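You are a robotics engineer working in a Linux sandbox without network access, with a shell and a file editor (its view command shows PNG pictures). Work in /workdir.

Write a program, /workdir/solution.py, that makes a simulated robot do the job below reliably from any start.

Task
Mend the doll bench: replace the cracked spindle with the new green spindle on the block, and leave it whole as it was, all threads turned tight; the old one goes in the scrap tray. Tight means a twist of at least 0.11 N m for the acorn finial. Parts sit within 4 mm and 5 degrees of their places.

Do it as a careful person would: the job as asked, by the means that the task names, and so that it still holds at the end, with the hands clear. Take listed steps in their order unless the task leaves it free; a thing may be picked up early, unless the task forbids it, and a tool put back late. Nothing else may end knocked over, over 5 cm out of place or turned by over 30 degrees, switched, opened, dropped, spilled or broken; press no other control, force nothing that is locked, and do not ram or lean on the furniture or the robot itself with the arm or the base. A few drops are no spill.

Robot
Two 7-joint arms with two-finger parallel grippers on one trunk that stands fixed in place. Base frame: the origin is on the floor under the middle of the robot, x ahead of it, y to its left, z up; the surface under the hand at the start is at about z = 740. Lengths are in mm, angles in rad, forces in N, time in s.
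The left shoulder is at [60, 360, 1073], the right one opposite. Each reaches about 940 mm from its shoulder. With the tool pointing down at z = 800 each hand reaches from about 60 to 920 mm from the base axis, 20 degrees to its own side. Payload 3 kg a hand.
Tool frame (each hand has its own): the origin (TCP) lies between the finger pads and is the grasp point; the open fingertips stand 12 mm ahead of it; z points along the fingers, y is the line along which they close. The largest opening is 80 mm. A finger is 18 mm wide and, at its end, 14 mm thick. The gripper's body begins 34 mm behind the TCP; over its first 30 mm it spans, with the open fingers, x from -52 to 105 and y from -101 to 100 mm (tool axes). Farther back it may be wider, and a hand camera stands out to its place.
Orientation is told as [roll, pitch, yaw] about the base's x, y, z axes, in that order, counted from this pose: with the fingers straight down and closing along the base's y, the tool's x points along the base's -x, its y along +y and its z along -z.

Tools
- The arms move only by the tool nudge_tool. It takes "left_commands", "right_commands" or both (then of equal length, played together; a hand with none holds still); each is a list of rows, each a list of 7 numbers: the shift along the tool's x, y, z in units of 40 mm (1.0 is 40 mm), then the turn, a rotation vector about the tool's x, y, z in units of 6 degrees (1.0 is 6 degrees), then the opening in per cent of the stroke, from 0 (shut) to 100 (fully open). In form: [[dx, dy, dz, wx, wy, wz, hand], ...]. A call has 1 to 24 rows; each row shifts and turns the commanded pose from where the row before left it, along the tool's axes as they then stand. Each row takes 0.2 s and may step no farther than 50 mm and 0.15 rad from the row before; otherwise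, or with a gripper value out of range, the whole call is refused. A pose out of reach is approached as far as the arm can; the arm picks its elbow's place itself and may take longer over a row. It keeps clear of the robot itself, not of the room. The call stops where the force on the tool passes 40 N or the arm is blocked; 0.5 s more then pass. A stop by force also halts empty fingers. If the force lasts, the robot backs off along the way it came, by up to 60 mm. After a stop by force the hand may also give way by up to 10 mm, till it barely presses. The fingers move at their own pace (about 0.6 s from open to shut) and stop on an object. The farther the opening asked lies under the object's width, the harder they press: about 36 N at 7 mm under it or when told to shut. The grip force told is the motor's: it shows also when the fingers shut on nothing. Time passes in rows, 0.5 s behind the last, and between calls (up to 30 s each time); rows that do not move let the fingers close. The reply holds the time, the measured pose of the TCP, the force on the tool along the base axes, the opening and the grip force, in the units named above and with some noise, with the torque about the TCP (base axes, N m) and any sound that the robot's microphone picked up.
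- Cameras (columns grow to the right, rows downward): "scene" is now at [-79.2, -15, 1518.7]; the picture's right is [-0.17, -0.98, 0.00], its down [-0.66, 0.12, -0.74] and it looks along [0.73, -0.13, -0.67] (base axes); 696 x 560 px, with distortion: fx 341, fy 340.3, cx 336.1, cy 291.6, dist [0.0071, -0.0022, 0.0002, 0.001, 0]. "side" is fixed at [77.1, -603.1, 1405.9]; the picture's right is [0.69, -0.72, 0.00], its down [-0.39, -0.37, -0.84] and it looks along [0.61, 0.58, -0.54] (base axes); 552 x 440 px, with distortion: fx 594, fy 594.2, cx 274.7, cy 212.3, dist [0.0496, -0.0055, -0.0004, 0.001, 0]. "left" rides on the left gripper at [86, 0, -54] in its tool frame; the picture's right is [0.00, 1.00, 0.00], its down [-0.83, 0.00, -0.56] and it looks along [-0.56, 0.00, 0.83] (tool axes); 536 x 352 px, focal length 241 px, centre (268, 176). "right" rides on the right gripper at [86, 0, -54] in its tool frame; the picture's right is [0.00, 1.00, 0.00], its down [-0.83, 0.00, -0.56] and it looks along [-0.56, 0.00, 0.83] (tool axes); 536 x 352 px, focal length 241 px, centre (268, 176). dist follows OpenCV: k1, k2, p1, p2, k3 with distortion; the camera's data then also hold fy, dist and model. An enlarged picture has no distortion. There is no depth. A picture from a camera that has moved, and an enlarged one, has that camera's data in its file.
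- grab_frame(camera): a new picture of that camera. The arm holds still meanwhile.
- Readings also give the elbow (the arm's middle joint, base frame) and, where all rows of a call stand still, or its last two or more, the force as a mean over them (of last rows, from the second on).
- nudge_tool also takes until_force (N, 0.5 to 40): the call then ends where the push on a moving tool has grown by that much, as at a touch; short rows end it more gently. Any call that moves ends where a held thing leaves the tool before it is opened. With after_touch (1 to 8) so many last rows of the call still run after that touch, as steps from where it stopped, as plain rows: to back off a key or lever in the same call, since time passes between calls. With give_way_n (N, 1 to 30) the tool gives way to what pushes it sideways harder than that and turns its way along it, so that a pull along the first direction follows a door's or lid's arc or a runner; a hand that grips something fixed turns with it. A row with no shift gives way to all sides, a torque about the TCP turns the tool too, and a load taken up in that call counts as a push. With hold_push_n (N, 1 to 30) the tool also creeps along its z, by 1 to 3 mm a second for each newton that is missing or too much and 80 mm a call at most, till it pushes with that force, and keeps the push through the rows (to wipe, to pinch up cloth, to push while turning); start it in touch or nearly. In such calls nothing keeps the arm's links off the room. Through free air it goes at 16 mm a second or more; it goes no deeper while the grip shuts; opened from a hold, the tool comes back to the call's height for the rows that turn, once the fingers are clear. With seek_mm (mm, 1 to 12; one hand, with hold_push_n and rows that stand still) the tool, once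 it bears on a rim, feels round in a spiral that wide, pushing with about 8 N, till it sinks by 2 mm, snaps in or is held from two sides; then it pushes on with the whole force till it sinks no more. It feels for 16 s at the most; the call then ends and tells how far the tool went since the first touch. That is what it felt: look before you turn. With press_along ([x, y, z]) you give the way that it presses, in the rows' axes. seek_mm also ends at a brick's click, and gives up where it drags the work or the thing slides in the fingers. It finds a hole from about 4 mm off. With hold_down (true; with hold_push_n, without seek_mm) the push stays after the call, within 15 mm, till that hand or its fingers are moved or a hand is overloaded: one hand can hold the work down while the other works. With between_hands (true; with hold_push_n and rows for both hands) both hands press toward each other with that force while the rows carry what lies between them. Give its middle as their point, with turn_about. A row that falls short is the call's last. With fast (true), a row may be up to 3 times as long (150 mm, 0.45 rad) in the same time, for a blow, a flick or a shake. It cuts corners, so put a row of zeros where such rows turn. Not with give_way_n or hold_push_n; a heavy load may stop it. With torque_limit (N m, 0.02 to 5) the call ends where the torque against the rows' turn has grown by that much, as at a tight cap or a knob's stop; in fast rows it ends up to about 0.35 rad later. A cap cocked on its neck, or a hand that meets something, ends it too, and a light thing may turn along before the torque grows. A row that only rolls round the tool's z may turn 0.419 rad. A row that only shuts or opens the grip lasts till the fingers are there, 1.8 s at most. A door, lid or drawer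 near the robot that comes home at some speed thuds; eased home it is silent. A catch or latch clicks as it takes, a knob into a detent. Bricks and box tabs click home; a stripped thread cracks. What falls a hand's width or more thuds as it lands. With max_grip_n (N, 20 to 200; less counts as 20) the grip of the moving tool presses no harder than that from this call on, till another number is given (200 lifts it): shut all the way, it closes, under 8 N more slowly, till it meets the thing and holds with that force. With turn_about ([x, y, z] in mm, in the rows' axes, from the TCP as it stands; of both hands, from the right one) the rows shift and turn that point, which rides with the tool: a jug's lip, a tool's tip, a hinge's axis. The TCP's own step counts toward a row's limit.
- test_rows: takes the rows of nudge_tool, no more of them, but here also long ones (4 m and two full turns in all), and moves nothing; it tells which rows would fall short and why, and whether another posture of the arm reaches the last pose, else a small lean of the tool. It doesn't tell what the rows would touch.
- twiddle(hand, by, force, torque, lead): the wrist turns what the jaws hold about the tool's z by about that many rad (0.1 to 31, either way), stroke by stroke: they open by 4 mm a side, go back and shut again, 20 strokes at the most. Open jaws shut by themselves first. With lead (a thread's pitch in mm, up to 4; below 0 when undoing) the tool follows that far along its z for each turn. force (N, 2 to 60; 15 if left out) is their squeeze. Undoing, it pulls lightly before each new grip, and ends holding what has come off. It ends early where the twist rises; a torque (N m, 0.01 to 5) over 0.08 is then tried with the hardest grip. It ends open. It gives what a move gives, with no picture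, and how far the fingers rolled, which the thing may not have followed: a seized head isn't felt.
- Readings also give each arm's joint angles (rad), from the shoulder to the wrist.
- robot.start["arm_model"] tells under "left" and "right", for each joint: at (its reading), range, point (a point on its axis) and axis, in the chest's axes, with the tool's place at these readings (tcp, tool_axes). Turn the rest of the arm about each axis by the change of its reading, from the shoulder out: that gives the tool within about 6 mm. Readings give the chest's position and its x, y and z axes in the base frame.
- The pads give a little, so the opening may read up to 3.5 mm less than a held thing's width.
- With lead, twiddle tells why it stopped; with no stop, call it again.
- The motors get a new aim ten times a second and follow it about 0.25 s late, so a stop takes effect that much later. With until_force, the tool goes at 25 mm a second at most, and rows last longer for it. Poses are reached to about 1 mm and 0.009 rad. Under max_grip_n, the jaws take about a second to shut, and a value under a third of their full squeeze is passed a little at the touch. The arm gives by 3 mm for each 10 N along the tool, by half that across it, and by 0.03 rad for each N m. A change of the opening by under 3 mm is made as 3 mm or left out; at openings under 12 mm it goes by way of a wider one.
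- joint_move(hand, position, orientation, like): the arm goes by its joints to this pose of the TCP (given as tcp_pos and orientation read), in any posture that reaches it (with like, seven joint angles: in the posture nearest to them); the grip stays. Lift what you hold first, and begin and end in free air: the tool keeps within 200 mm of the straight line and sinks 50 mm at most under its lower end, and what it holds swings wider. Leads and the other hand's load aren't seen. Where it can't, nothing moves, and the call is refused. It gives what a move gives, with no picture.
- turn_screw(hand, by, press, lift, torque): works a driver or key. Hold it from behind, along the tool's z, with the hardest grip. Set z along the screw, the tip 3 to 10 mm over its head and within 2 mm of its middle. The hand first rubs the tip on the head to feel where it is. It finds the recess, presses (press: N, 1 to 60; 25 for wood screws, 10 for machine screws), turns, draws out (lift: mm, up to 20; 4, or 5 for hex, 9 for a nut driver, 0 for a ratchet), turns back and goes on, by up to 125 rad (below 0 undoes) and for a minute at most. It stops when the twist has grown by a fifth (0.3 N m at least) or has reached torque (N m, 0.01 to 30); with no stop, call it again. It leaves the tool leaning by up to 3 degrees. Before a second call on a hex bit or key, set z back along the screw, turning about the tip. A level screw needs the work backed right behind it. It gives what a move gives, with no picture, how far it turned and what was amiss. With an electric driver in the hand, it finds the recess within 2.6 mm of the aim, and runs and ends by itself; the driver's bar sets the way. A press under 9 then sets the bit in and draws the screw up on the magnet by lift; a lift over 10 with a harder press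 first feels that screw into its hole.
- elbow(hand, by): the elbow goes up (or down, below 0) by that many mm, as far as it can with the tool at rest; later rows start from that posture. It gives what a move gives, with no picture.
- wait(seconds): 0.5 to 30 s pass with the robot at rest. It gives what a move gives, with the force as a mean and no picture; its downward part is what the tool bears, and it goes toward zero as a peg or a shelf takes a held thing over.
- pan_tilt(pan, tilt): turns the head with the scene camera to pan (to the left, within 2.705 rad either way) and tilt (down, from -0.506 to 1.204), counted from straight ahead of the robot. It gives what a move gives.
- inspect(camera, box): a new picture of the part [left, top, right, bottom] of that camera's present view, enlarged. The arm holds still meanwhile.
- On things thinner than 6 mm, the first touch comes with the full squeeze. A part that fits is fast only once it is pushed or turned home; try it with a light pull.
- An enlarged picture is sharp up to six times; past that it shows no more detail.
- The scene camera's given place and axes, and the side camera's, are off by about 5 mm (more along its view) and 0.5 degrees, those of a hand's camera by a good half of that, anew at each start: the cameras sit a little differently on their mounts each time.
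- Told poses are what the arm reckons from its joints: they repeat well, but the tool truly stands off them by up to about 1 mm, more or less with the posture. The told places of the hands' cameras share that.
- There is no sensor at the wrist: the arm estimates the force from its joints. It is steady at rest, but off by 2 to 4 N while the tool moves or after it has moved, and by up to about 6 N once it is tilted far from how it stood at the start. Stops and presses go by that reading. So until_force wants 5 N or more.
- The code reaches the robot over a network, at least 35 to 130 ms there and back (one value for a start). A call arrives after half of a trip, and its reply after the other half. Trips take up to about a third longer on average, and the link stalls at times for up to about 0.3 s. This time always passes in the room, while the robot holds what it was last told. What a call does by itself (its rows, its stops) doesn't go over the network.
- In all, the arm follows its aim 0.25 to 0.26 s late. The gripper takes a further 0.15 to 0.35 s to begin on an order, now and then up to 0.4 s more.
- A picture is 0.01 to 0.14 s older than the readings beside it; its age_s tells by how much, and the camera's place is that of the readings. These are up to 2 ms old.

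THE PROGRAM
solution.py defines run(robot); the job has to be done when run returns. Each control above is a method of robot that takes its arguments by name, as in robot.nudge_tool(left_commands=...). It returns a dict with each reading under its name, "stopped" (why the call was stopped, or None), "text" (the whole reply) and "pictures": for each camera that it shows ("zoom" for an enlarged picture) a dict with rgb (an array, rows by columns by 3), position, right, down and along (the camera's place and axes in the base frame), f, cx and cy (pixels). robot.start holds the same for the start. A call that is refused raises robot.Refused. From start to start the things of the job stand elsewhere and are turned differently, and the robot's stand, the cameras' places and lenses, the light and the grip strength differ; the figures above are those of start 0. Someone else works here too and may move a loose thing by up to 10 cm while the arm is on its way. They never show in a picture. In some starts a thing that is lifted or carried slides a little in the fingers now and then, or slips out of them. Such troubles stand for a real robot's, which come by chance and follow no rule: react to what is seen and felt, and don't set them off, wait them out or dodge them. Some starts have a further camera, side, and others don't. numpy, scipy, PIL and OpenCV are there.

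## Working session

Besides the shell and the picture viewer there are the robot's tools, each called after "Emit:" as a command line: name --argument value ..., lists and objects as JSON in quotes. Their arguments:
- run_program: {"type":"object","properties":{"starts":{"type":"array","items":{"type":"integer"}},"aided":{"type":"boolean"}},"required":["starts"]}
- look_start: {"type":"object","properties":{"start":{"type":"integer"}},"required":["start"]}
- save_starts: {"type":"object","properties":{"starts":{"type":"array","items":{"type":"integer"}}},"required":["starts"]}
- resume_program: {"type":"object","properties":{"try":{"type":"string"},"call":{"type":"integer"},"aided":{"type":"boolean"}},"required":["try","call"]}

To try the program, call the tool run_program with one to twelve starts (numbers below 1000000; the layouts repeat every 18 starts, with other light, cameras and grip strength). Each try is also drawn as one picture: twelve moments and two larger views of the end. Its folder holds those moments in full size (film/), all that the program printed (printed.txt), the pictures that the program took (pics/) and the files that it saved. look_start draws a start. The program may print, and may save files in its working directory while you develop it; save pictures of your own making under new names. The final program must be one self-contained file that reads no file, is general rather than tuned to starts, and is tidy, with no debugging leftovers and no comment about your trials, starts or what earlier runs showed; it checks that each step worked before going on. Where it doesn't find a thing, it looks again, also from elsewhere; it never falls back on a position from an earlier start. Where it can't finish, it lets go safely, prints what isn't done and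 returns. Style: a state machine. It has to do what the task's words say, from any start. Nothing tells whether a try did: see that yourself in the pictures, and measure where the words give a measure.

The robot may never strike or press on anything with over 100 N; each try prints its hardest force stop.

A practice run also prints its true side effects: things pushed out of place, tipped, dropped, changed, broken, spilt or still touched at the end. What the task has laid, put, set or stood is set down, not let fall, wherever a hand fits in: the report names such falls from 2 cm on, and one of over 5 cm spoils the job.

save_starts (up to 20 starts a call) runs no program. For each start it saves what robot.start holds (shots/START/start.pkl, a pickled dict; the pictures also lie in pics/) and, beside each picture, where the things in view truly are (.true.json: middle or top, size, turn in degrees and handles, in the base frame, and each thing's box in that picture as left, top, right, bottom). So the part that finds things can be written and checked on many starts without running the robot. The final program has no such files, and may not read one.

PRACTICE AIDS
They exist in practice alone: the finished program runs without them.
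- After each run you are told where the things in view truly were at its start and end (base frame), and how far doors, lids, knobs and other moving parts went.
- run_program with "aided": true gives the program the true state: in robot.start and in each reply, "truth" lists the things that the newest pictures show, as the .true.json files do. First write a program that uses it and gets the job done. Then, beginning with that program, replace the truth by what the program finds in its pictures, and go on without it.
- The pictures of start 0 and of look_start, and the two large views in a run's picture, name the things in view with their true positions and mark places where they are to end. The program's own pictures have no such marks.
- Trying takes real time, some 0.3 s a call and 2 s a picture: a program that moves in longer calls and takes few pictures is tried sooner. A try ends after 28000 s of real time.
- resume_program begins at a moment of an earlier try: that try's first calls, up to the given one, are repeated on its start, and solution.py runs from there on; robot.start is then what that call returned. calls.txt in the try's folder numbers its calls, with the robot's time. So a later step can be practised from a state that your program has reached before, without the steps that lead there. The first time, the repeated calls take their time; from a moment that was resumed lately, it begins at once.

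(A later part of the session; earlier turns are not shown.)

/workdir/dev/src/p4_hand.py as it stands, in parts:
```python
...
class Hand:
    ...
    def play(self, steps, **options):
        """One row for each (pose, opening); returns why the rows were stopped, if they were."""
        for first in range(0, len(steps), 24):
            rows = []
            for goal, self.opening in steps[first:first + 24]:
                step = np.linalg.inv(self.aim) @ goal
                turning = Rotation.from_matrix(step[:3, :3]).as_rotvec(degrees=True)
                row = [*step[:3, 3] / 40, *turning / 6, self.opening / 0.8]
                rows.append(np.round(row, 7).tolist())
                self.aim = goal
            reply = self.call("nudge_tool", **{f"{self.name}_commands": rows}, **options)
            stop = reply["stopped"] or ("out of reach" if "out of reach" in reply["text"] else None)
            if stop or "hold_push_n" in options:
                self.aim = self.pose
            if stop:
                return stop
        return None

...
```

```bash
cd /workdir && grep " r t" runs/073_start2068/log.txt | sed -E 's/ e\[[^]]*\]//; s/ F\[.* q/ q/; s/nudge_tool//' | cut -c1-130 | tail -18
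```

```text
  277 elbow r t490 n0 [681.4,-179.3,993.3] y-179.2 t-0.1 q[-0.02,0.39,0.34,1.77,-0.15,1.01,-2.78]  
  278 nudge r t495 n24 [520.3,-249.2,1200.1] y-0.3 t-0.1 q[-0.05,-0.29,0.26,2.04,0.07,1.38,0.18]  
  282 nudge r t497 n5 [535.1,-297.4,1136.6] y31.8 t0.4 q[-0.02,-0.25,0.14,2.17,0.03,1.22,-0.45]  
  283 nudge r t499 n5 [549.4,-345.1,1073.3] y63.8 t0.4 q[-0.01,-0.17,0.04,2.26,0.0,1.06,-1.08]  
  284 nudge r t500 n5 [564.1,-394.0,1009.3] y-264.1 t0.2 q[-0.02,-0.05,-0.04,2.3,-0.01,0.9,-1.73]  
  285 nudge r t502 n5 [577.9,-442.7,946.3] y-232.1 t0.2 q[-0.08,0.1,-0.08,2.29,0.0,0.75,-2.39]  
  286 nudge r t503 n2 [579.6,-441.2,945.6] y-232.1 t-0.1 q[-0.08,0.11,-0.08,2.28,0.02,0.75,-2.4]  
  287 nudge r t504 n5 [595.1,-489.0,881.4] y-223.1 t23.1 q[0.1,0.27,-0.37,2.41,-0.64,0.16,-2.02]  
  288 nudge r t506 n2 [594.0,-490.0,881.7] y-223.2 t22.7 q[0.09,0.26,-0.36,2.41,-0.62,0.17,-2.04]  
  289 nudge r t508 n5 [608.9,-537.9,818.0] y-223.1 t54.9 q[-0.28,0.47,0.02,2.24,-2.39,0.6,-0.36]  
```

```bash
cd /workdir; ls dev dev/src; wc -l dev/src/*; diff -r dev/src dev/src_bak_0120 && echo same
```

```text
dev:
build.py
creep.py
debug.py
drop.py
e1.py
e10.py
e11.py
e2.py
e3.py
e4.py
e5.py
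e6.py
e7.py
e8.py
e9.py
ev.sh
f.sh
fake.py
fin.py
fv.py
lg.sh
lib0.py
mont.py
off.py
parktest.py
raw.py
rect.py
show.py
solution_18of18.py
src
src_bak_0050
src_bak_0120
src_bak_0550
src_bak_1020
src_bak_1330
src_bak_1535
src_bak_2010
src_bak_2100
src_bak_2330
src_v1
sub.py
sum.sh
t1.py
t10.py
t11.py
t12.py
t13.py
t14.py
t15.py
t16.py
t17.py
t18.py
t19.py
t2.py
t20.py
t3.py
t4.py
t5.py
t6.py
t7.py
t8.py
t9.py
vt.py
x1.py
x10.py
x2.py
x3.py
x4.py
x5.py
x6.py
x7.py
x8.py
x9.py

dev/src:
p1_shapes.py
p2_vision.py
p3_arms.py
p4_hand.py
p5_room.py
p6_scene.py
p7_plans.py
p8_job.py
   176 dev/src/p1_shapes.py
   342 dev/src/p2_vision.py
   129 dev/src/p3_arms.py
   151 dev/src/p4_hand.py
   229 dev/src/p5_room.py
   263 dev/src/p6_scene.py
   288 dev/src/p7_plans.py
   811 dev/src/p8_job.py
  2389 total
same
```

```bash
cd /workdir; cat dev/src/p8_job.py
```

```text
# ------------------------------------------------------------------------------- the job

class State(enum.Enum):
    SURVEY = "find the bench, the tray and the new spindle"
    STUDY = "find the cracked spindle"
    TURN_BENCH = "turn the bench to suit both hands"
    TAKE_APART = "take off the finials, the crest board and the rail"
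    PULL = "pull out the cracked spindle"
    SCRAP = "lay the cracked spindle in the tray"
    BUILD = "fit the new spindle, the rail, the crest board and the finials"
    CHECK_FIT = "check the part last fitted"
    REFIT = "take back a part that doesn't sit right"
    TIGHTEN = "tighten the finials"
    INSPECT = "check that all parts sit right"
    TURN_BACK = "stand the bench as it stood"
    LEAVE = "take the hands away"
    RECOVER = "find out how things stand"
    RETRIEVE = "fetch a part that has gone astray"
    MAKE_ROOM = "shift the bench to where there is room"
    DONE = "done"


DETOURS = (State.RECOVER, State.RETRIEVE, State.MAKE_ROOM)
MOST_VISITS = 20                        # to any one state
MOST_SHIFTS = 4                         # of the bench, to make room
HOLD_FORCE = 28
PUSH_FORCE = 30
CANTS = (3, -4, 5.5, -2.5, 4, -6, 7)    # degrees; pads that are canted bite on a spindle
BOARD_AIMS = (0.9, 1.8, 0.0, 2.5)
SEATED = 3.5
TIGHTENING_GRIPS = (29, 29, 32, 36)     # the fingers slip at about 0.008 N m for each newton
TRIAL_TWIST = 0.11 + 0.07               # N m: tight, and the most that the reading is off by
THREAD_LENGTH = THREAD_TURNS * THREAD_PITCH
ROUND_FINIAL = 33.6                     # the jaws' opening between strokes


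def inward(finial):
    """Yaws of a hand over this finial, from the bench's own, whose camera faces the bench."""
    return np.array([-25, 0, 25]) * DEG + np.pi * (finial.seat[0, 3] > 0)


def unscrewed(finial):
    return finial.rest[2, 3] > ACORN_Z + 1


def passable(hand, grip):
    """Tells whether this hand would hold a part sideways, with its top toward the other hand."""
    return sideways(grip) and hand.side * grip[1, 2] < 0


def misfit(part, seen, wanted):
    """How far, in mm, a part is seen from the pose it should have on the bench."""
    if seen is None:
        return np.inf
    return np.linalg.norm(apply(seen, part.skin) - apply(wanted, part.skin), axis=1).max()


class Job:
    def __init__(self, robot):
        readings = dict(robot.start)
        self.failures = (Setback, robot.Refused, ValueError)
        self.hands = [Hand(robot, name, readings) for name in ("left", "right")]
        self.holder, self.worker = self.hands
        self.scene = Scene(self.hands, Camera("scene", readings["pictures"]["scene"]))
        self.bench = self.scene.bench
        self.plan = None
        self.views = []
        self.first_pose = None      # of the bench
        self.held_at = None         # the spot of the seat that the holder presses on
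        self.fitted = None          # the part last put on the bench
        self.lost = None            # a part that may have fallen, and has to be looked for
        self.stray = None           # a part that may have to be fetched and stood up
        self.tight = []             # the finials that have stood the trial twist
        self.state = State.SURVEY
        self.interrupted = None     # the state to go on with after a recovery

    def run(self):
        visits = Counter()
        while self.state is not State.DONE:
            visits[self.state] += 1
            if visits[self.state] > MOST_VISITS or visits[State.MAKE_ROOM] > MOST_SHIFTS:
                return self.give_up()
            try:
                self.state = getattr(self, self.state.name.lower())()
            except self.failures as setback:
                print(f"Trying to {self.state.value}: {setback}.")
                if self.state not in DETOURS:
                    self.interrupted = self.state
                if isinstance(setback, Astray):
                    self.lost = setback.part
                cramped = isinstance(setback, Cramped) and self.state is not State.MAKE_ROOM
                self.state = State.MAKE_ROOM if cramped else State.RECOVER
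        print("The bench is mended.")

    def back_off(self, hand):
        """Frees a hand from what it was at; a part that it has lost is looked for round there."""
        hand.aim = hand.pose
        if hand.has_lost_load():
            self.lost, hand.load = hand.load, None
            self.lost.pose = footing(hand.pose)
        if hand is self.holder and self.held_at:
            return self.let_go()
        if not hand.load:
            hand.open(min(max(hand.width + 8, 24), 80))
        if hand.aim[2, 3] < 1100:
            hand.reach(raised(hand.aim, 50), 10)

    def give_up(self):
        steps = [lambda: self.back_off(self.worker), lambda: self.back_off(self.holder)]
        steps += [lambda hand=hand: self.park(hand) for hand in self.hands if hand.load]
        steps += [lambda: self.rest(self.worker), lambda: self.rest(self.holder)]
        for step in steps:
            try:
                step()
            except self.failures as setback:
                print(f"Letting go: {setback}.")
        states = list(State)
        last = self.interrupted if self.state in DETOURS else self.state
        left = states[states.index(last):states.index(State.LEAVE)]
        print("Not done:", "; ".join(state.value for state in left) or State.LEAVE.value)

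    # ---- looking

    def overview(self, round_number):
        """Views from the hands and the head, from other places in each round."""
        x, y, z = ((520, 250, 1200), (640, 190, 1150), (430, 350, 1230))[round_number % 3]
        for hand in sorted(self.hands, key=lambda each: each.side * each.aim[1, 3]):
            self.scene.travel(hand, tool_pose((x, hand.side * y, z), 0), None if hand.load else 80)
        return [self.scene.look(hand) for hand in self.hands] + [self.scene.look()]

    def find_crack(self):
        scene = self.scene
        for side in (-90, 90, -60, -120, 60, 120):
            goal = self.plan.lookout(side * DEG, 110, 265)
            if goal is not None:
                scene.travel(self.worker, goal)
                view = scene.look_at_back(self.worker)
                if not scene.track(self.bench, [view]):
                    raise Setback("the bench isn't where it was")
                marks = scene.crack_marks(view)
                if marks.max() > 0.1 + 2 * np.sort(marks)[-2]:
                    return scene.spindles[int(marks.argmax())]
        raise Setback("no spindle shows a crack")

    def stand_by(self):
        """Brings the holder to where it sees the bench's back."""
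        self.let_go()
        goal = self.plan.watch_pose()
        if gap(self.holder.aim, goal)[0] > 25:
            self.bring_holder(goal, 80)

    def bring_holder(self, goal, opening):
        if self.plan.on_holders_side(self.worker.aim):
            self.rest(self.worker)
        self.scene.travel(self.holder, goal, opening)

    def watch(self):
        """The holder's view of the bench's back, with its camera set right by the bench."""
        self.stand_by()
        view = self.scene.look_at_back(self.holder)
        result = fit(self.bench.whole(), self.bench.pose, [view], np.zeros(6),
                     self.scene.background(self.bench), 12, [self.holder.camera])
        if result.support < FOUND:
            raise Setback("the bench isn't where it was")
        return view

    def has_fallen_home(self, part, views):
        """Tells whether a lost part has dropped into its place on the block or on the bench."""
        scene, before = self.scene, part.pose
        if part is scene.new:
            part.put_on(scene.stand, IN_STAND)
            if scene.track(part, views, 8):
                return True
            part.put_on(None)
            part.pose = before
            if scene.cracked.base is self.bench:
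                return False
        rest = scene.on_bench(part, self.watch())
        if rest is None:
            return False
        part.put_on(self.bench, rest)
        if self.interrupted is State.BUILD:
            self.fitted, self.interrupted = part, State.CHECK_FIT
        return True

    def find_again(self, thing, views):
        scene = self.scene
        if not isinstance(thing, Part):
            return any(scene.locate(thing, views, radius) for radius in (150, np.inf))
        around = list(itertools.product((-170, 170), (-170, 170), (0, 100)))
        close = [scene.look(hand, footing(thing.pose)[:3, 3] + around) for hand in self.hands]
        return (self.has_fallen_home(thing, views) or scene.search_fallen(thing, close, 200)
                or thing.round and scene.search_seat(thing, close)
                or scene.search_fallen(thing, views, np.inf))

    # ---- holding the bench

    def hold(self, spot):
        """Has the holder press the seat down at this spot."""
        hand = self.holder
        in_place = self.held_at and gap(hand.pose, hold_poses(self.bench.pose, spot)[3])[0] < 7
        if in_place and hand.read("wrist_force")[2] > HOLD_FORCE - 12:
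            return
        if self.held_at:
            self.lift_holder()
        else:
            if self.worker.aim[2, 3] < TABLE_Z + STUD_TOP:      # too low to see the bench
                self.rest(self.worker)
            self.bring_holder(hold_poses(self.bench.pose, spot)[0], 24)
            self.scene.refind(self.bench, self.worker)
            if not self.plan.can_hold(spot):
                raise Cramped("the holder can't get at the seat")
            hand.move(hold_poses(self.bench.pose, spot)[1], 30)
        over, on = hold_poses(self.bench.pose, spot)[2:]
        self.held_at = spot
        hand.move(over, 15)
        hand.reach(on, 4)
        hand.push(HOLD_FORCE, hold_down=True)
        if hand.read("wrist_force")[2] < HOLD_FORCE - 12 or abs(hand.pose[2, 3] - on[2, 3]) > 5:
            self.let_go()
            raise Setback("the holder doesn't bear on the seat")

    def lift_holder(self):
        self.holder.aim = self.holder.pose
        self.holder.move(raised(self.holder.aim, 16), 8)

    def let_go(self):
        if self.held_at:
            high, back = hold_poses(self.bench.pose, self.held_at)[:2]
            self.held_at = None
            self.lift_holder()
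            self.holder.move(back, 20)
            self.holder.move(high, 30)

    def rest(self, hand):
        if hand is self.holder:
            self.let_go()
        walls = self.scene.map.walls if self.scene.map else (-560, 560)
        y = np.clip(hand.side * 430, walls[0] + 210, walls[1] - 210)
        goal = tool_pose((400, y, 1180), 0)
        if gap(hand.aim, goal)[0] > 25:
            self.scene.travel(hand, goal)

    # ---- moving the bench

    def carry_bench(self, goal):
        """Moves the bench by its top part: lifted a little if that is screwed on, or else slid."""
        scene, top = self.scene, self.scene.top_part()
        lift = 6 * all(each.base is self.bench and not unscrewed(each) for each in scene.finials)
        opening = 24 if top.round else 40
        for _ in range(3):
            shift, angle = gap(self.bench.pose, goal)
            if shift < (10 if lift else 20) and angle < 4 * DEG:
                return
            hand, grasp = self.plan.bench_carrier(goal, opening)
            self.rest(self.other(hand))
            self.approach(hand, top, [grasp], opening)
            path = [where @ top.rest @ grasp for where in self.plan.bench_way(goal)[0]]
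            self.close_on(hand, top, path[0])
            hand.reach(raised(path[0], lift), 3)
            hand.follow([raised(where, lift) for where in path])
            hand.reach(at_height(hand.aim, path[0][2, 3]), 3)
            self.bench.settle(footing(hand.pose @ np.linalg.inv(top.rest @ grasp)))
            hand.open(opening)
            hand.move(raised(hand.aim, 75), 25)
            scene.refind(self.bench, hand)
        raise Setback("the bench won't stand where it should")

    # ---- handling parts

    def other(self, hand):
        return self.worker if hand is self.holder else self.holder

    def room_at(self, part, hand, grasps, opening=None):
        """The most room that the hand has at one of these grasps, with the other hand away."""
        options = dict(opening=opening or part.opening(grasps[0]), skip=[part], alone=True)
        return self.scene.access(hand, part.pose @ grasps, **options).max()

    def handy(self, part):
        """Tells whether the work can go on with the part where it is."""
        return (part.base is self.bench or part is self.scene.cracked
                or stands(part.pose) and part.pose[2, 3] < TABLE_Z + STAND_Z - 1
                and self.room_at(part, self.worker, part.grasps()) > 2)

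    def best_grasp(self, hand, part, grasps, opening=None):
        """The easiest of the grasps that the hand has room at and a way to, or None."""
        scene, opening = self.scene, opening or part.opening(grasps[0])
        costs = [awkwardness(grasp) for grasp in grasps]
        roomy = scene.by_room(hand, part.pose @ grasps, costs, opening=opening, skip=[part])
        for index in roomy[:12]:
            if scene.way(hand, raised(part.pose @ grasps[index], HOVER), opening):
                return grasps[index]
        return None

    def approach(self, hand, part, grasps, opening):
        """Brings the open hand over a part and sees it there; returns the best of the grasps."""
        scene = self.scene
        for _ in range(4):
            grasp = self.best_grasp(hand, part, grasps, opening)
            if grasp is None:
                raise Cramped(f"the {hand.name} hand can't get at the {part.name}")
            scene.travel(hand, raised(part.pose @ grasp, HOVER), opening)
            on_bench = part.pose[2, 3] > TABLE_Z + SPINDLE_Z - 1
            leeway = np.clip(self.room_at(part, hand, [grasp], opening), 2, 8)
            if scene.refind(self.bench if on_bench else part, hand) < leeway:
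                return grasp
        raise Setback(f"the {part.name} keeps moving")

    def lower_onto(self, hand, goal):
        above = raised(goal, 30)
        hand.go(hand.arm.between(hand.aim, above, 20, 0.1) + hand.arm.between(above, goal, 8, 0.1))

    def close_on(self, hand, part, goal):
        self.lower_onto(hand, goal)
        if hand.opening > 60:
            hand.play([(goal, width) for width in np.arange(76, part.width + 5, -4.0)])
        hand.shut()
        part.misjudged = 0
        less, more = (3.5, 3.5) if stands(part.pose) else (3.5, 9) if part.round else (13, 25)
        if not -less < hand.width - part.width < more:
            raise Setback(f"the jaws closed to {hand.width} mm on the {part.name}")

    def take(self, hand, part, grasps):
        """Grips a part where it is."""
        grasp = self.approach(hand, part, grasps, part.opening(grasps[0]))
        goal = part.pose @ grasp
        self.close_on(hand, part, goal)
        yaw = yaw_of(part.pose) if part.round else heading(part.pose[:3, 0])
< truncated lines 331-473 >
...elf.watch()) or scene.check_grip(hand, scene.look(hand))
            if seen and enter(seat, near - 4, attempt):
                break
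            hand.move(at_height(hand.aim, self.over_seat(seat, near)[2, 3]), 6)
        else:
            self.park(hand)
            raise Setback(f"the {part.name} doesn't go into its place")
        self.fitted = part
        self.release(hand, self.bench.pose @ seat, self.bench)

    def plug_in(self, seat, height, attempt):
        """Presses the spindle into its hole; tells whether it went in."""
        hand = self.worker
        hand.move(self.over_seat(seat, height), 4)
        hand.sink(self.over_seat(seat, 8), 5)
        if attempt:
            hand.push(8, seek_mm=3)
        self.press_home(PUSH_FORCE)
        hand.grip = HANGING
        return self.height_over(seat) < 8

    def press_home(self, force):
        """Pushes ever harder on the spindle, with the palm, till it sinks no more at this force."""
        hand = self.worker
        line = hand.aim
        for share in (0.5, 0.7, 0.8, 0.9, 1, 1, 1, 1):
            before = hand.pose[2, 3]
            hand.push(share * force, line)
            if share == 1 and before - hand.pose[2, 3] < 1:
                break

    def set_on(self, seat, height, attempt):
        """Sets a finial on its stud; tells whether the stud has entered it."""
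        hand = self.worker
        hand.move(self.over_seat(seat, height, 0.3), 4)
        hand.sink(self.over_seat(seat, -1.5, 0.3), 5)
        if attempt and self.height_over(seat) > 1.5:
            hand.push(8, seek_mm=3)
        return self.height_over(seat) <= 1.5

    def slide_on(self, seat, height, attempt):
        """Lowers a board on the posts, unless one end catches and tips it in the fingers.

        It is aimed a little to the rear, where the bench gives way most easily.
        """
        hand, grip, back = self.worker, self.worker.grip, BOARD_AIMS[attempt]
        started = TENON_TOP - 5.5 - seat[2, 3]
        hand.move(self.over_seat(seat, height, back), 4)
        hand.reach(self.over_seat(seat, started, back), 2)
        self.scene.check_grip(hand, self.watch())
        if gap(grip, hand.grip)[1] > 1.3 * DEG or self.height_over(seat) > started + 3:
            return False
        hand.grip = grip
        hand.sink(self.over_seat(seat, -1.5, back / 2), 5)
        if 1.5 < self.height_over(seat) < 11:
            hand.push(12)
        return True

    # ---- the finials' threads

    def over_finial(self, finial):
        """Brings the open hand over a finial; returns the pose for a low grip across the arch."""
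        finial.put_on(self.bench, pose(finial.rest[:3, 3]))
        grasps = [tool_pose(UP * 17, yaw) for yaw in inward(finial)]
        self.approach(self.worker, finial, grasps, ROUND_FINIAL)
        grips = self.bench.pose @ finial.seat @ [tool_pose(UP * 17, yaw) for yaw in (0, np.pi)]
        grip = grips[np.argmax(self.worker.arm.solve(grips)[1])]
        self.worker.move(at_height(grip, self.worker.aim[2, 3]), 40)
        return grip

    def loosen(self, finial, grip):
        """A short stroke with a hard grip, low on a finial that is down on the crest board."""
        hand = self.worker
        forth = [grip @ turn("z", a * DEG) for a in np.linspace(35, -35, 7)]
        self.close_on(hand, finial, forth[0])
        stop = hand.follow(forth[1:])
        hand.open(ROUND_FINIAL)
        if stop:
            raise Setback(f"the stroke was stopped: {stop}")

    def wring(self, finial, grip):
        """Turns a finial home till the fingers slip, and then tries whether it is tight."""
        hand = self.worker
        forth = [grip @ turn("z", a * DEG) for a in np.linspace(-33, 33, 11)]
        self.lower_onto(hand, forth[0])
        for force in TIGHTENING_GRIPS:
            for options in ({}, {"torque_limit": TRIAL_TWIST}):
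                hand.move(forth[0])
                hand.shut(force)
                stop = hand.follow(forth[1:], **options)
                gripped = abs(hand.width - finial.width) < 3.5
                hand.open(ROUND_FINIAL)
                if not gripped or stop and "torque" not in stop:
                    raise Setback(f"the fingers lost the finial: {stop}")
            if stop:
                hand.move(raised(hand.aim, HOVER), 20)
                return
        raise Setback("the finial doesn't come tight")

    def spin(self, finial, way, turns):
        """Long strokes with a light grip, high enough for the fingers to pass over the arch."""
        hand = self.worker
        place = (self.bench.pose @ finial.seat)[:3, 3] + 25 * UP
        hand.move(tool_pose(place, yaw_of(hand.aim)), 10, 30.4)
        ends = (hand.read("joint angles")[6] - hand.arm.limits[6] + (-0.25, 0.25)) * hand.arm.sign
        hand.go(hand.roll(hand.aim, way * min(way * ends)))
        start, stroke = hand.aim, np.ptp(ends)
        forth = hand.roll(start, way * stroke)
        for _ in range(int(np.ceil(turns * 2 * np.pi / stroke))):
            stop = hand.play([(where, 0.0) for where in [start, *forth, forth[-1]]], max_grip_n=20)
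            if stop or abs(hand.width - finial.width) > 3.5:
                raise Setback(f"the fingers lost the finial: {stop or hand.width}")
            stop = hand.play([(where, 30.4) for where in [*forth[::-1], start]])
            if stop:
                raise Setback(f"the stroke was stopped: {stop}")
        hand.move(raised(start, 55), 25)

    # ---- the states

    def survey(self):
        scene = self.scene
        for round_number in range(3):
            self.views = self.overview(round_number)
            if scene.search_bench(self.views):
                if scene.search(scene.tray, self.views) & scene.search(scene.stand, self.views):
                    scene.map = TableMap(self.views, scene.solids())
                    toward = scene.new.pose[1, 3] - scene.tray.pose[1, 3]
                    self.worker, self.holder = sorted(self.hands, key=lambda h: -h.side * toward)
                    self.plan = Planner(scene, self.worker, self.holder)
                    return State.STUDY
        raise Setback("the bench, the tray or the new spindle isn't to be seen")

    def study(self):
        hand, scene = self.worker, self.scene
        self.rest(self.holder)
        goals = [self.plan.lookout(side * DEG, 45, 310) for side in (0, 90, 180, 270)]
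        goals = [goal for goal in goals if goal is not None]
        for goal in sorted(goals, key=hand.arm.unwound_yaw, reverse=True):
            scene.travel(hand, goal, 60)
            self.views.append(scene.look(hand))
        cameras = [scene.head_camera] + [each.camera for each in self.hands]
        if not (scene.track(self.bench, self.views, 12, cameras)
                and all(scene.track(thing, self.views, 8) for thing in (scene.tray, scene.new))):
            return State.SURVEY
        scene.map = TableMap(self.views, scene.solids())
        scene.cracked = self.find_crack()
        scene.cracked.name = "cracked spindle"
        scene.new.seat = scene.cracked.seat
        self.first_pose = self.bench.pose
        return State.TURN_BENCH

    def turn_bench(self):
        self.carry_bench(self.plan.work_pose())
        return State.TAKE_APART

    def take_apart(self):
        hand, scene = self.worker, self.scene
        part = hand.load or next((part for part in (*scene.finials, scene.crest, scene.rail)
                                  if part.base is self.bench), None)
        if part is None:
            return State.PULL
        if not hand.load:
            self.hold(self.plan.thread_spot)
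            if part in scene.finials:
                grip = self.over_finial(part)
                if not unscrewed(part):
                    self.loosen(part, grip)
                    part.put_on(self.bench, raised(part.seat, THREAD_LENGTH))
                    self.spin(part, 1, THREAD_TURNS + 0.4)
                else:
                    self.spin(part, 1, 1.5)
            self.take_off(part)
        self.park(hand)
        return State.TAKE_APART

    def pull(self):
        hand, part = self.worker, self.scene.cracked
        for cant in CANTS:
            if part.base is not self.bench:
                break
            self.hold(self.plan.pull_spot)
            grasp = self.approach(hand, part, part.grasps(), 24)
            self.draw_out(part, part.pose @ grasp, cant * DEG)
        if part.base is self.bench:
            raise Setback("the spindle is stuck")
        if hand.load:
            plumb = tool_pose(hand.aim[:3, 3], yaw_of(hand.aim))
            hand.move(at_height(plumb, TABLE_Z + STUD_TOP + part.grip_z + 20), 20)
            self.scene.refind(self.bench, hand)
        return State.SCRAP

    def scrap(self):
        scene, part = self.scene, self.scene.cracked
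        if part.base is self.bench:
            return State.PULL
        hand = next((hand for hand in self.hands if hand.load), None)
        if hand is None:
            rest = np.linalg.inv(scene.tray.pose) @ part.pose
            if (abs(apply(rest, part.skin))[:, :2] < TRAY_SIZE).all():
                part.put_on(scene.tray, rest)
                return State.BUILD
            hand = max(self.hands, key=lambda each: self.plan.scrap_grasps(each)[1])
            grasps = part.grasps() if stands(part.pose) else self.plan.scrap_grasps(hand)[0]
            hand = self.pick_up(part, [(hand, grasps), (self.other(hand), grasps)])
        other = self.other(hand)
        self.rest(other)
        laying, room = self.plan.tray_laying(hand, hand.grip)
        if room < 11 and room < self.plan.scrap_grasps(other)[1] - 7:
            self.lay(hand, self.plan.handover_laying(hand, other))
            return State.SCRAP
        if room < 0:
            raise Cramped("the tray is out of reach")
        scene.travel(hand, raised(laying.arc[0], 90))
        if scene.refind(scene.tray, hand) < 8:
            self.lay(hand, laying)
            scene.refind(scene.tray, hand)
        return State.SCRAP

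    def build(self):
        hand, scene = self.worker, self.scene
        part = next((part for part in (scene.new, scene.rail, scene.crest, *scene.finials[::-1])
                     if part.base is not self.bench), None)
        if part is None:
            return State.TIGHTEN
        if not hand.load:
            if not self.handy(part):
                self.stray, self.interrupted = part, State.BUILD
                return State.RETRIEVE
            if part is scene.new or self.plan.on_holders_side(part.pose):
                self.rest(self.holder)
            self.take(hand, part, part.grasps())
            hand.move(raised(hand.aim, 25), 5)
        self.stand_by()
        self.fit_part(part, self.loose_seat(part))
        return State.CHECK_FIT

    def check_fit(self):
        scene, part = self.scene, self.fitted
        scene.refind(self.bench, self.worker)
        rest = scene.on_bench(part, self.watch())
        if misfit(part, rest, self.loose_seat(part)) < SEATED:
            part.put_on(self.bench, self.loose_seat(part))
            return State.BUILD
        part.put_on(None if rest is None else self.bench, rest)
        self.state = State.REFIT
        raise Setback(f"the {part.name} isn't in its place")

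    def refit(self):
        hand, part = self.worker, self.fitted
        if part is self.scene.new and part.base is self.bench:
            self.take(hand, part, part.grasps())
            self.press_home(PUSH_FORCE + 6)
            self.release(hand, self.bench.pose @ part.seat, self.bench)
            return State.CHECK_FIT
        if part.base is self.bench:
            self.hold(self.plan.thread_spot)
            self.take_off(part)
        if hand.load:
            self.park(hand)
        return State.BUILD

    def tighten(self):
        for finial in self.scene.finials:
            if finial not in self.tight:
                self.hold(self.plan.thread_spot)
                if unscrewed(finial):
                    self.over_finial(finial)
                    self.spin(finial, -1, THREAD_TURNS + 1.4)
                    finial.put_on(self.bench, finial.seat)
                self.wring(finial, self.over_finial(finial))
                self.tight.append(finial)
        return State.INSPECT

    def inspect(self):
        scene = self.scene
        scene.refind(self.bench, self.worker)
        view = self.watch()
        for part in (scene.new, scene.rail, scene.crest):
            if misfit(part, scene.on_bench(part, view), part.seat) > SEATED + 1.5:
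                raise Setback(f"the {part.name} is out of its place")
        for finial in scene.finials:
            if misfit(finial, scene.on_bench(finial, view), finial.seat) > 1.3:
                finial.put_on(self.bench, raised(finial.seat, THREAD_LENGTH))
                self.tight.remove(finial)
                return State.TIGHTEN
        return State.TURN_BACK

    def turn_back(self):
        self.carry_bench(self.plan.home_pose(self.first_pose))
        return State.LEAVE

    def leave(self):
        self.rest(self.holder)
        self.rest(self.worker)
        return State.DONE

    def recover(self):
        scene = self.scene
        self.back_off(self.worker)
        self.back_off(self.holder)
        if scene.cracked is None:
            return State.SURVEY
        missing = [thing for thing in scene.standing([self.lost])
                   if thing.base in (None, scene.stand)]
        for round_number in range(3):
            views = self.overview(round_number)
            missing = [thing for thing in missing if not scene.track(thing, views, 8)]
            missing = [thing for thing in missing if not self.find_again(thing, views)]
            if self.lost and self.find_again(self.lost, views):
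                self.stray, self.lost = self.lost, None
            if not missing and not self.lost:
                scene.map = TableMap(views, scene.solids())
                return State.RETRIEVE if self.stray else self.interrupted
        raise Setback(f"the {(self.lost or missing[0]).name} isn't to be seen")

    def retrieve(self):
        part = self.stray
        hand = next((hand for hand in self.hands if hand.load), None)
        if hand is None:
            if self.handy(part):
                self.stray = None
                return self.interrupted
            ways = [(each, [grasp for grasp in part.awkward_grasps(part.pose)
                            if passable(each, np.linalg.inv(grasp))]) for each in self.hands]
            hand = self.pick_up(part, [(each, grasps) for each, grasps in ways if grasps])
        self.park(self.pass_over(hand) if passable(hand, hand.grip) else hand)
        return State.RETRIEVE

    def make_room(self):
        self.let_go()
        for hand in self.hands:
            if hand.load:
                self.park(hand)
        self.carry_bench(self.plan.work_pose())
        return State.RECOVER


def run(robot):
    Job(robot).run()
```

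```bash
cd /workdir; sed -n 328,476p dev/src/p8_job.py
```

```text
        goal = part.pose @ grasp
        self.close_on(hand, part, goal)
        yaw = yaw_of(part.pose) if part.round else heading(part.pose[:3, 0])
        backward = np.cos(yaw_of(goal) - yaw) < 0 and not (part.round and stands(part.pose))
        square = tool_pose(goal[:3, 3], yaw + np.pi * backward, tilt_of(goal))
        off = (np.linalg.inv(goal) @ hand.pose)[:3, 3] * (1, 0, 1)
        hand.load, hand.grip = part, np.linalg.inv(square @ pose(off)) @ part.pose
        part.put_on(None)

    def pick_up(self, part, ways=()):
        """Lifts a loose part in one of these ways, each a hand and its grasps, or else anyhow."""
        choices = [part.awkward_grasps(part.pose)]
        if not (part.round and stands(part.pose)):
            choices.append(part.askew_grasps(part.pose))
        hands = self.worker, self.holder
        ways = [*ways, *((hand, grasps) for grasps in choices for hand in hands)]
        for hand, grasps in sorted(ways, key=lambda way: -min(self.room_at(part, *way), 5)):
            self.rest(self.other(hand))
            if self.best_grasp(hand, part, grasps) is not None:
                self.take(hand, part, grasps)
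                hand.move(raised(hand.aim, 30), 6)
                return hand
        raise Cramped(f"neither hand can get at the {part.name}")

    def pass_over(self, giver):
        """Passes a board that is held sideways to the other hand, and returns that hand."""
        scene, taker, board = self.scene, self.other(giver), giver.load
        scene.travel(giver, tool_pose(MEETING, 0))
        scene.check_grip(giver, scene.look(giver))
        cant, back = -giver.side * 45 * DEG, pose(-80 * UP)
        giver.move(tool_pose(MEETING, 0, np.arctan(giver.grip[2, 0] / giver.grip[0, 0]), cant), 15)
        where, held = giver.aim @ giver.grip, np.linalg.inv(giver.grip)[0, 3]
        grasp = tool_pose((held - 82 * np.sign(held), 0, board.grip_z), np.pi * (where[0, 0] < 0))
        scene.travel(taker, where @ grasp @ back, 50)
        taker.move(where @ grasp, 10)
        taker.shut()
        if abs(taker.width - board.width) > 3.5:
            raise Setback(f"the {taker.name} hand missed the {board.name}")
        giver.load, taker.load, taker.grip = None, board, np.linalg.inv(grasp)
        giver.open(60)
        giver.move(giver.aim @ back, 10)
        self.rest(giver)
        taker.move(tool_pose(MEETING, 0), 15)
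        return taker

    def take_off(self, part):
        """Lifts a loose part off the bench; a board that is wedged askew, by its low end."""
        hand, rest = self.worker, part.rest
        grasps = part.grasps()
        if part.round:
            grasps = [tool_pose(UP * part.grip_z, yaw) for yaw in inward(part)]
        elif abs(rest[2, 0]) > 2 * DEG:
            upright = pose(axes=rest[:3, :3].T)
            grasps = [pose((-92 * np.sign(rest[2, 0]), 0, 0)) @ upright @ grasp for grasp in grasps]
        self.take(hand, part, grasps)
        start = hand.aim
        stop = hand.reach(raised(start, 5), 2)
        if stop or part.round and hand.resting_force() < -9:
            hand.reach(start, 2)
            hand.load = None
            part.put_on(self.bench, rest)
            raise Setback(f"the {part.name} doesn't come off")
        hand.move(raised(start, part.clear), 5)

    def draw_out(self, part, goal, cant):
        """One pull on a spindle, from the height at which the palm meets its tip."""
        hand = self.worker
        self.lower_onto(hand, raised(goal, 11))
        hand.sink(goal, 5)
        start = at_height(goal, hand.pose[2, 3] + 0.5)
        hand.move(start)
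        hand.shut()
        cant *= np.sign(start[:3, 1] @ self.bench.pose[:3, 1])
        canted = start @ pose(PAD_MIDDLE) @ turn("x", cant) @ pose(-PAD_MIDDLE)
        stop = hand.follow([canted] + [raised(canted, h) for h in np.arange(0, 22.6, 1.25)])
        force = hand.resting_force()
        if not stop and force > -7 and abs(hand.width - part.width) < 2:
            hand.load, hand.grip = part, HANGING
            part.put_on(None)
        else:
            hand.open(24)
            hand.move(raised(goal, HOVER))

    def release(self, hand, where, base=None):
        """Opens the hand on the held part, which is then at that pose, and rises."""
        part = hand.load
        hand.open(max(hand.width, part.width) + 14)
        hand.load, part.pose = None, where
        if base:
            part.put_on(base, np.linalg.inv(base.pose) @ where)
        hand.move(raised(hand.aim, HOVER), 15)

    def park(self, hand):
        scene, part = self.scene, hand.load
        where = self.plan.parking_pose(hand)
        scene.travel(hand, raised(where @ part.set_down(hand.grip)[1], 30))
        scene.check_grip(hand, scene.look(hand))
        rest, tool = part.set_down(hand.grip)
        hand.reach(raised(where @ tool, 8), 10)
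        hand.reach(raised(where @ tool, -0.7), 3)
        self.release(hand, where @ rest)
        scene.refind(part, hand)

    def lay(self, hand, laying):
        """Lays the spindle down; one that hangs is stood on its foot and tipped over."""
        part, first = hand.load, laying.arc[0]
        self.scene.travel(hand, raised(first, 45))
        hand.move(raised(first, 6), 12)
        stop = hand.follow([raised(first, 2), *laying.arc], max_grip_n=20)
        if stop and gap(hand.pose, laying.arc[-1])[0] > 20:
            raise Setback(f"laying the spindle down was stopped: {stop}")
        self.release(hand, laying.spindle)
        self.scene.refind(part, hand)

    # ---- putting parts on the bench

    def loose_seat(self, part):
        return raised(part.seat, THREAD_LENGTH * (part in self.scene.finials))

    def over_seat(self, seat, height, back=0.0):
        """The worker's pose with its load this far over a seat, and toward the bench's rear."""
        return self.bench.pose @ pose((0, back, height)) @ seat @ np.linalg.inv(self.worker.grip)

    def height_over(self, seat):
        return self.worker.pose[2, 3] - self.over_seat(seat, 0)[2, 3]

    def fit_part(self, part, seat):
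        """Brings the held part down into this seat on the bench and lets go of it there."""
        hand, scene = self.worker, self.scene
        yaws = np.arange(0, 360, 10 if part.round else 360) * DEG
        seats = [seat @ turn("z", yaw) for yaw in (inward(part) if part in scene.finials else yaws)]
        roomy = scene.by_room(hand, [self.over_seat(seat, 0) for seat in seats],
                              opening=part.width + 14, touch=self.bench.members())
        if not len(roomy):
            raise Cramped(f"there is no room to fit the {part.name}")
        seat = seats[roomy[0]]
        enter = self.plug_in if part is scene.new else self.set_on if part.round else self.slide_on
        above = STUD_TOP + 28 - seat[2, 3]
        near = part.clear - (seat - part.seat)[2, 3]
        scene.travel(hand, self.over_seat(seat, above, 40))
        scene.refind(self.bench, hand)
        hand.move(self.over_seat(seat, above))
        for attempt in range(4):
            hand.move(self.over_seat(seat, near))
            scene.refind(self.bench, hand)
            seen = scene.check_grip(hand, self.watch()) or scene.check_grip(hand, scene.look(hand))
            if seen and enter(seat, near - 4, attempt):
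                break
            hand.move(at_height(hand.aim, self.over_seat(seat, near)[2, 3]), 6)
```

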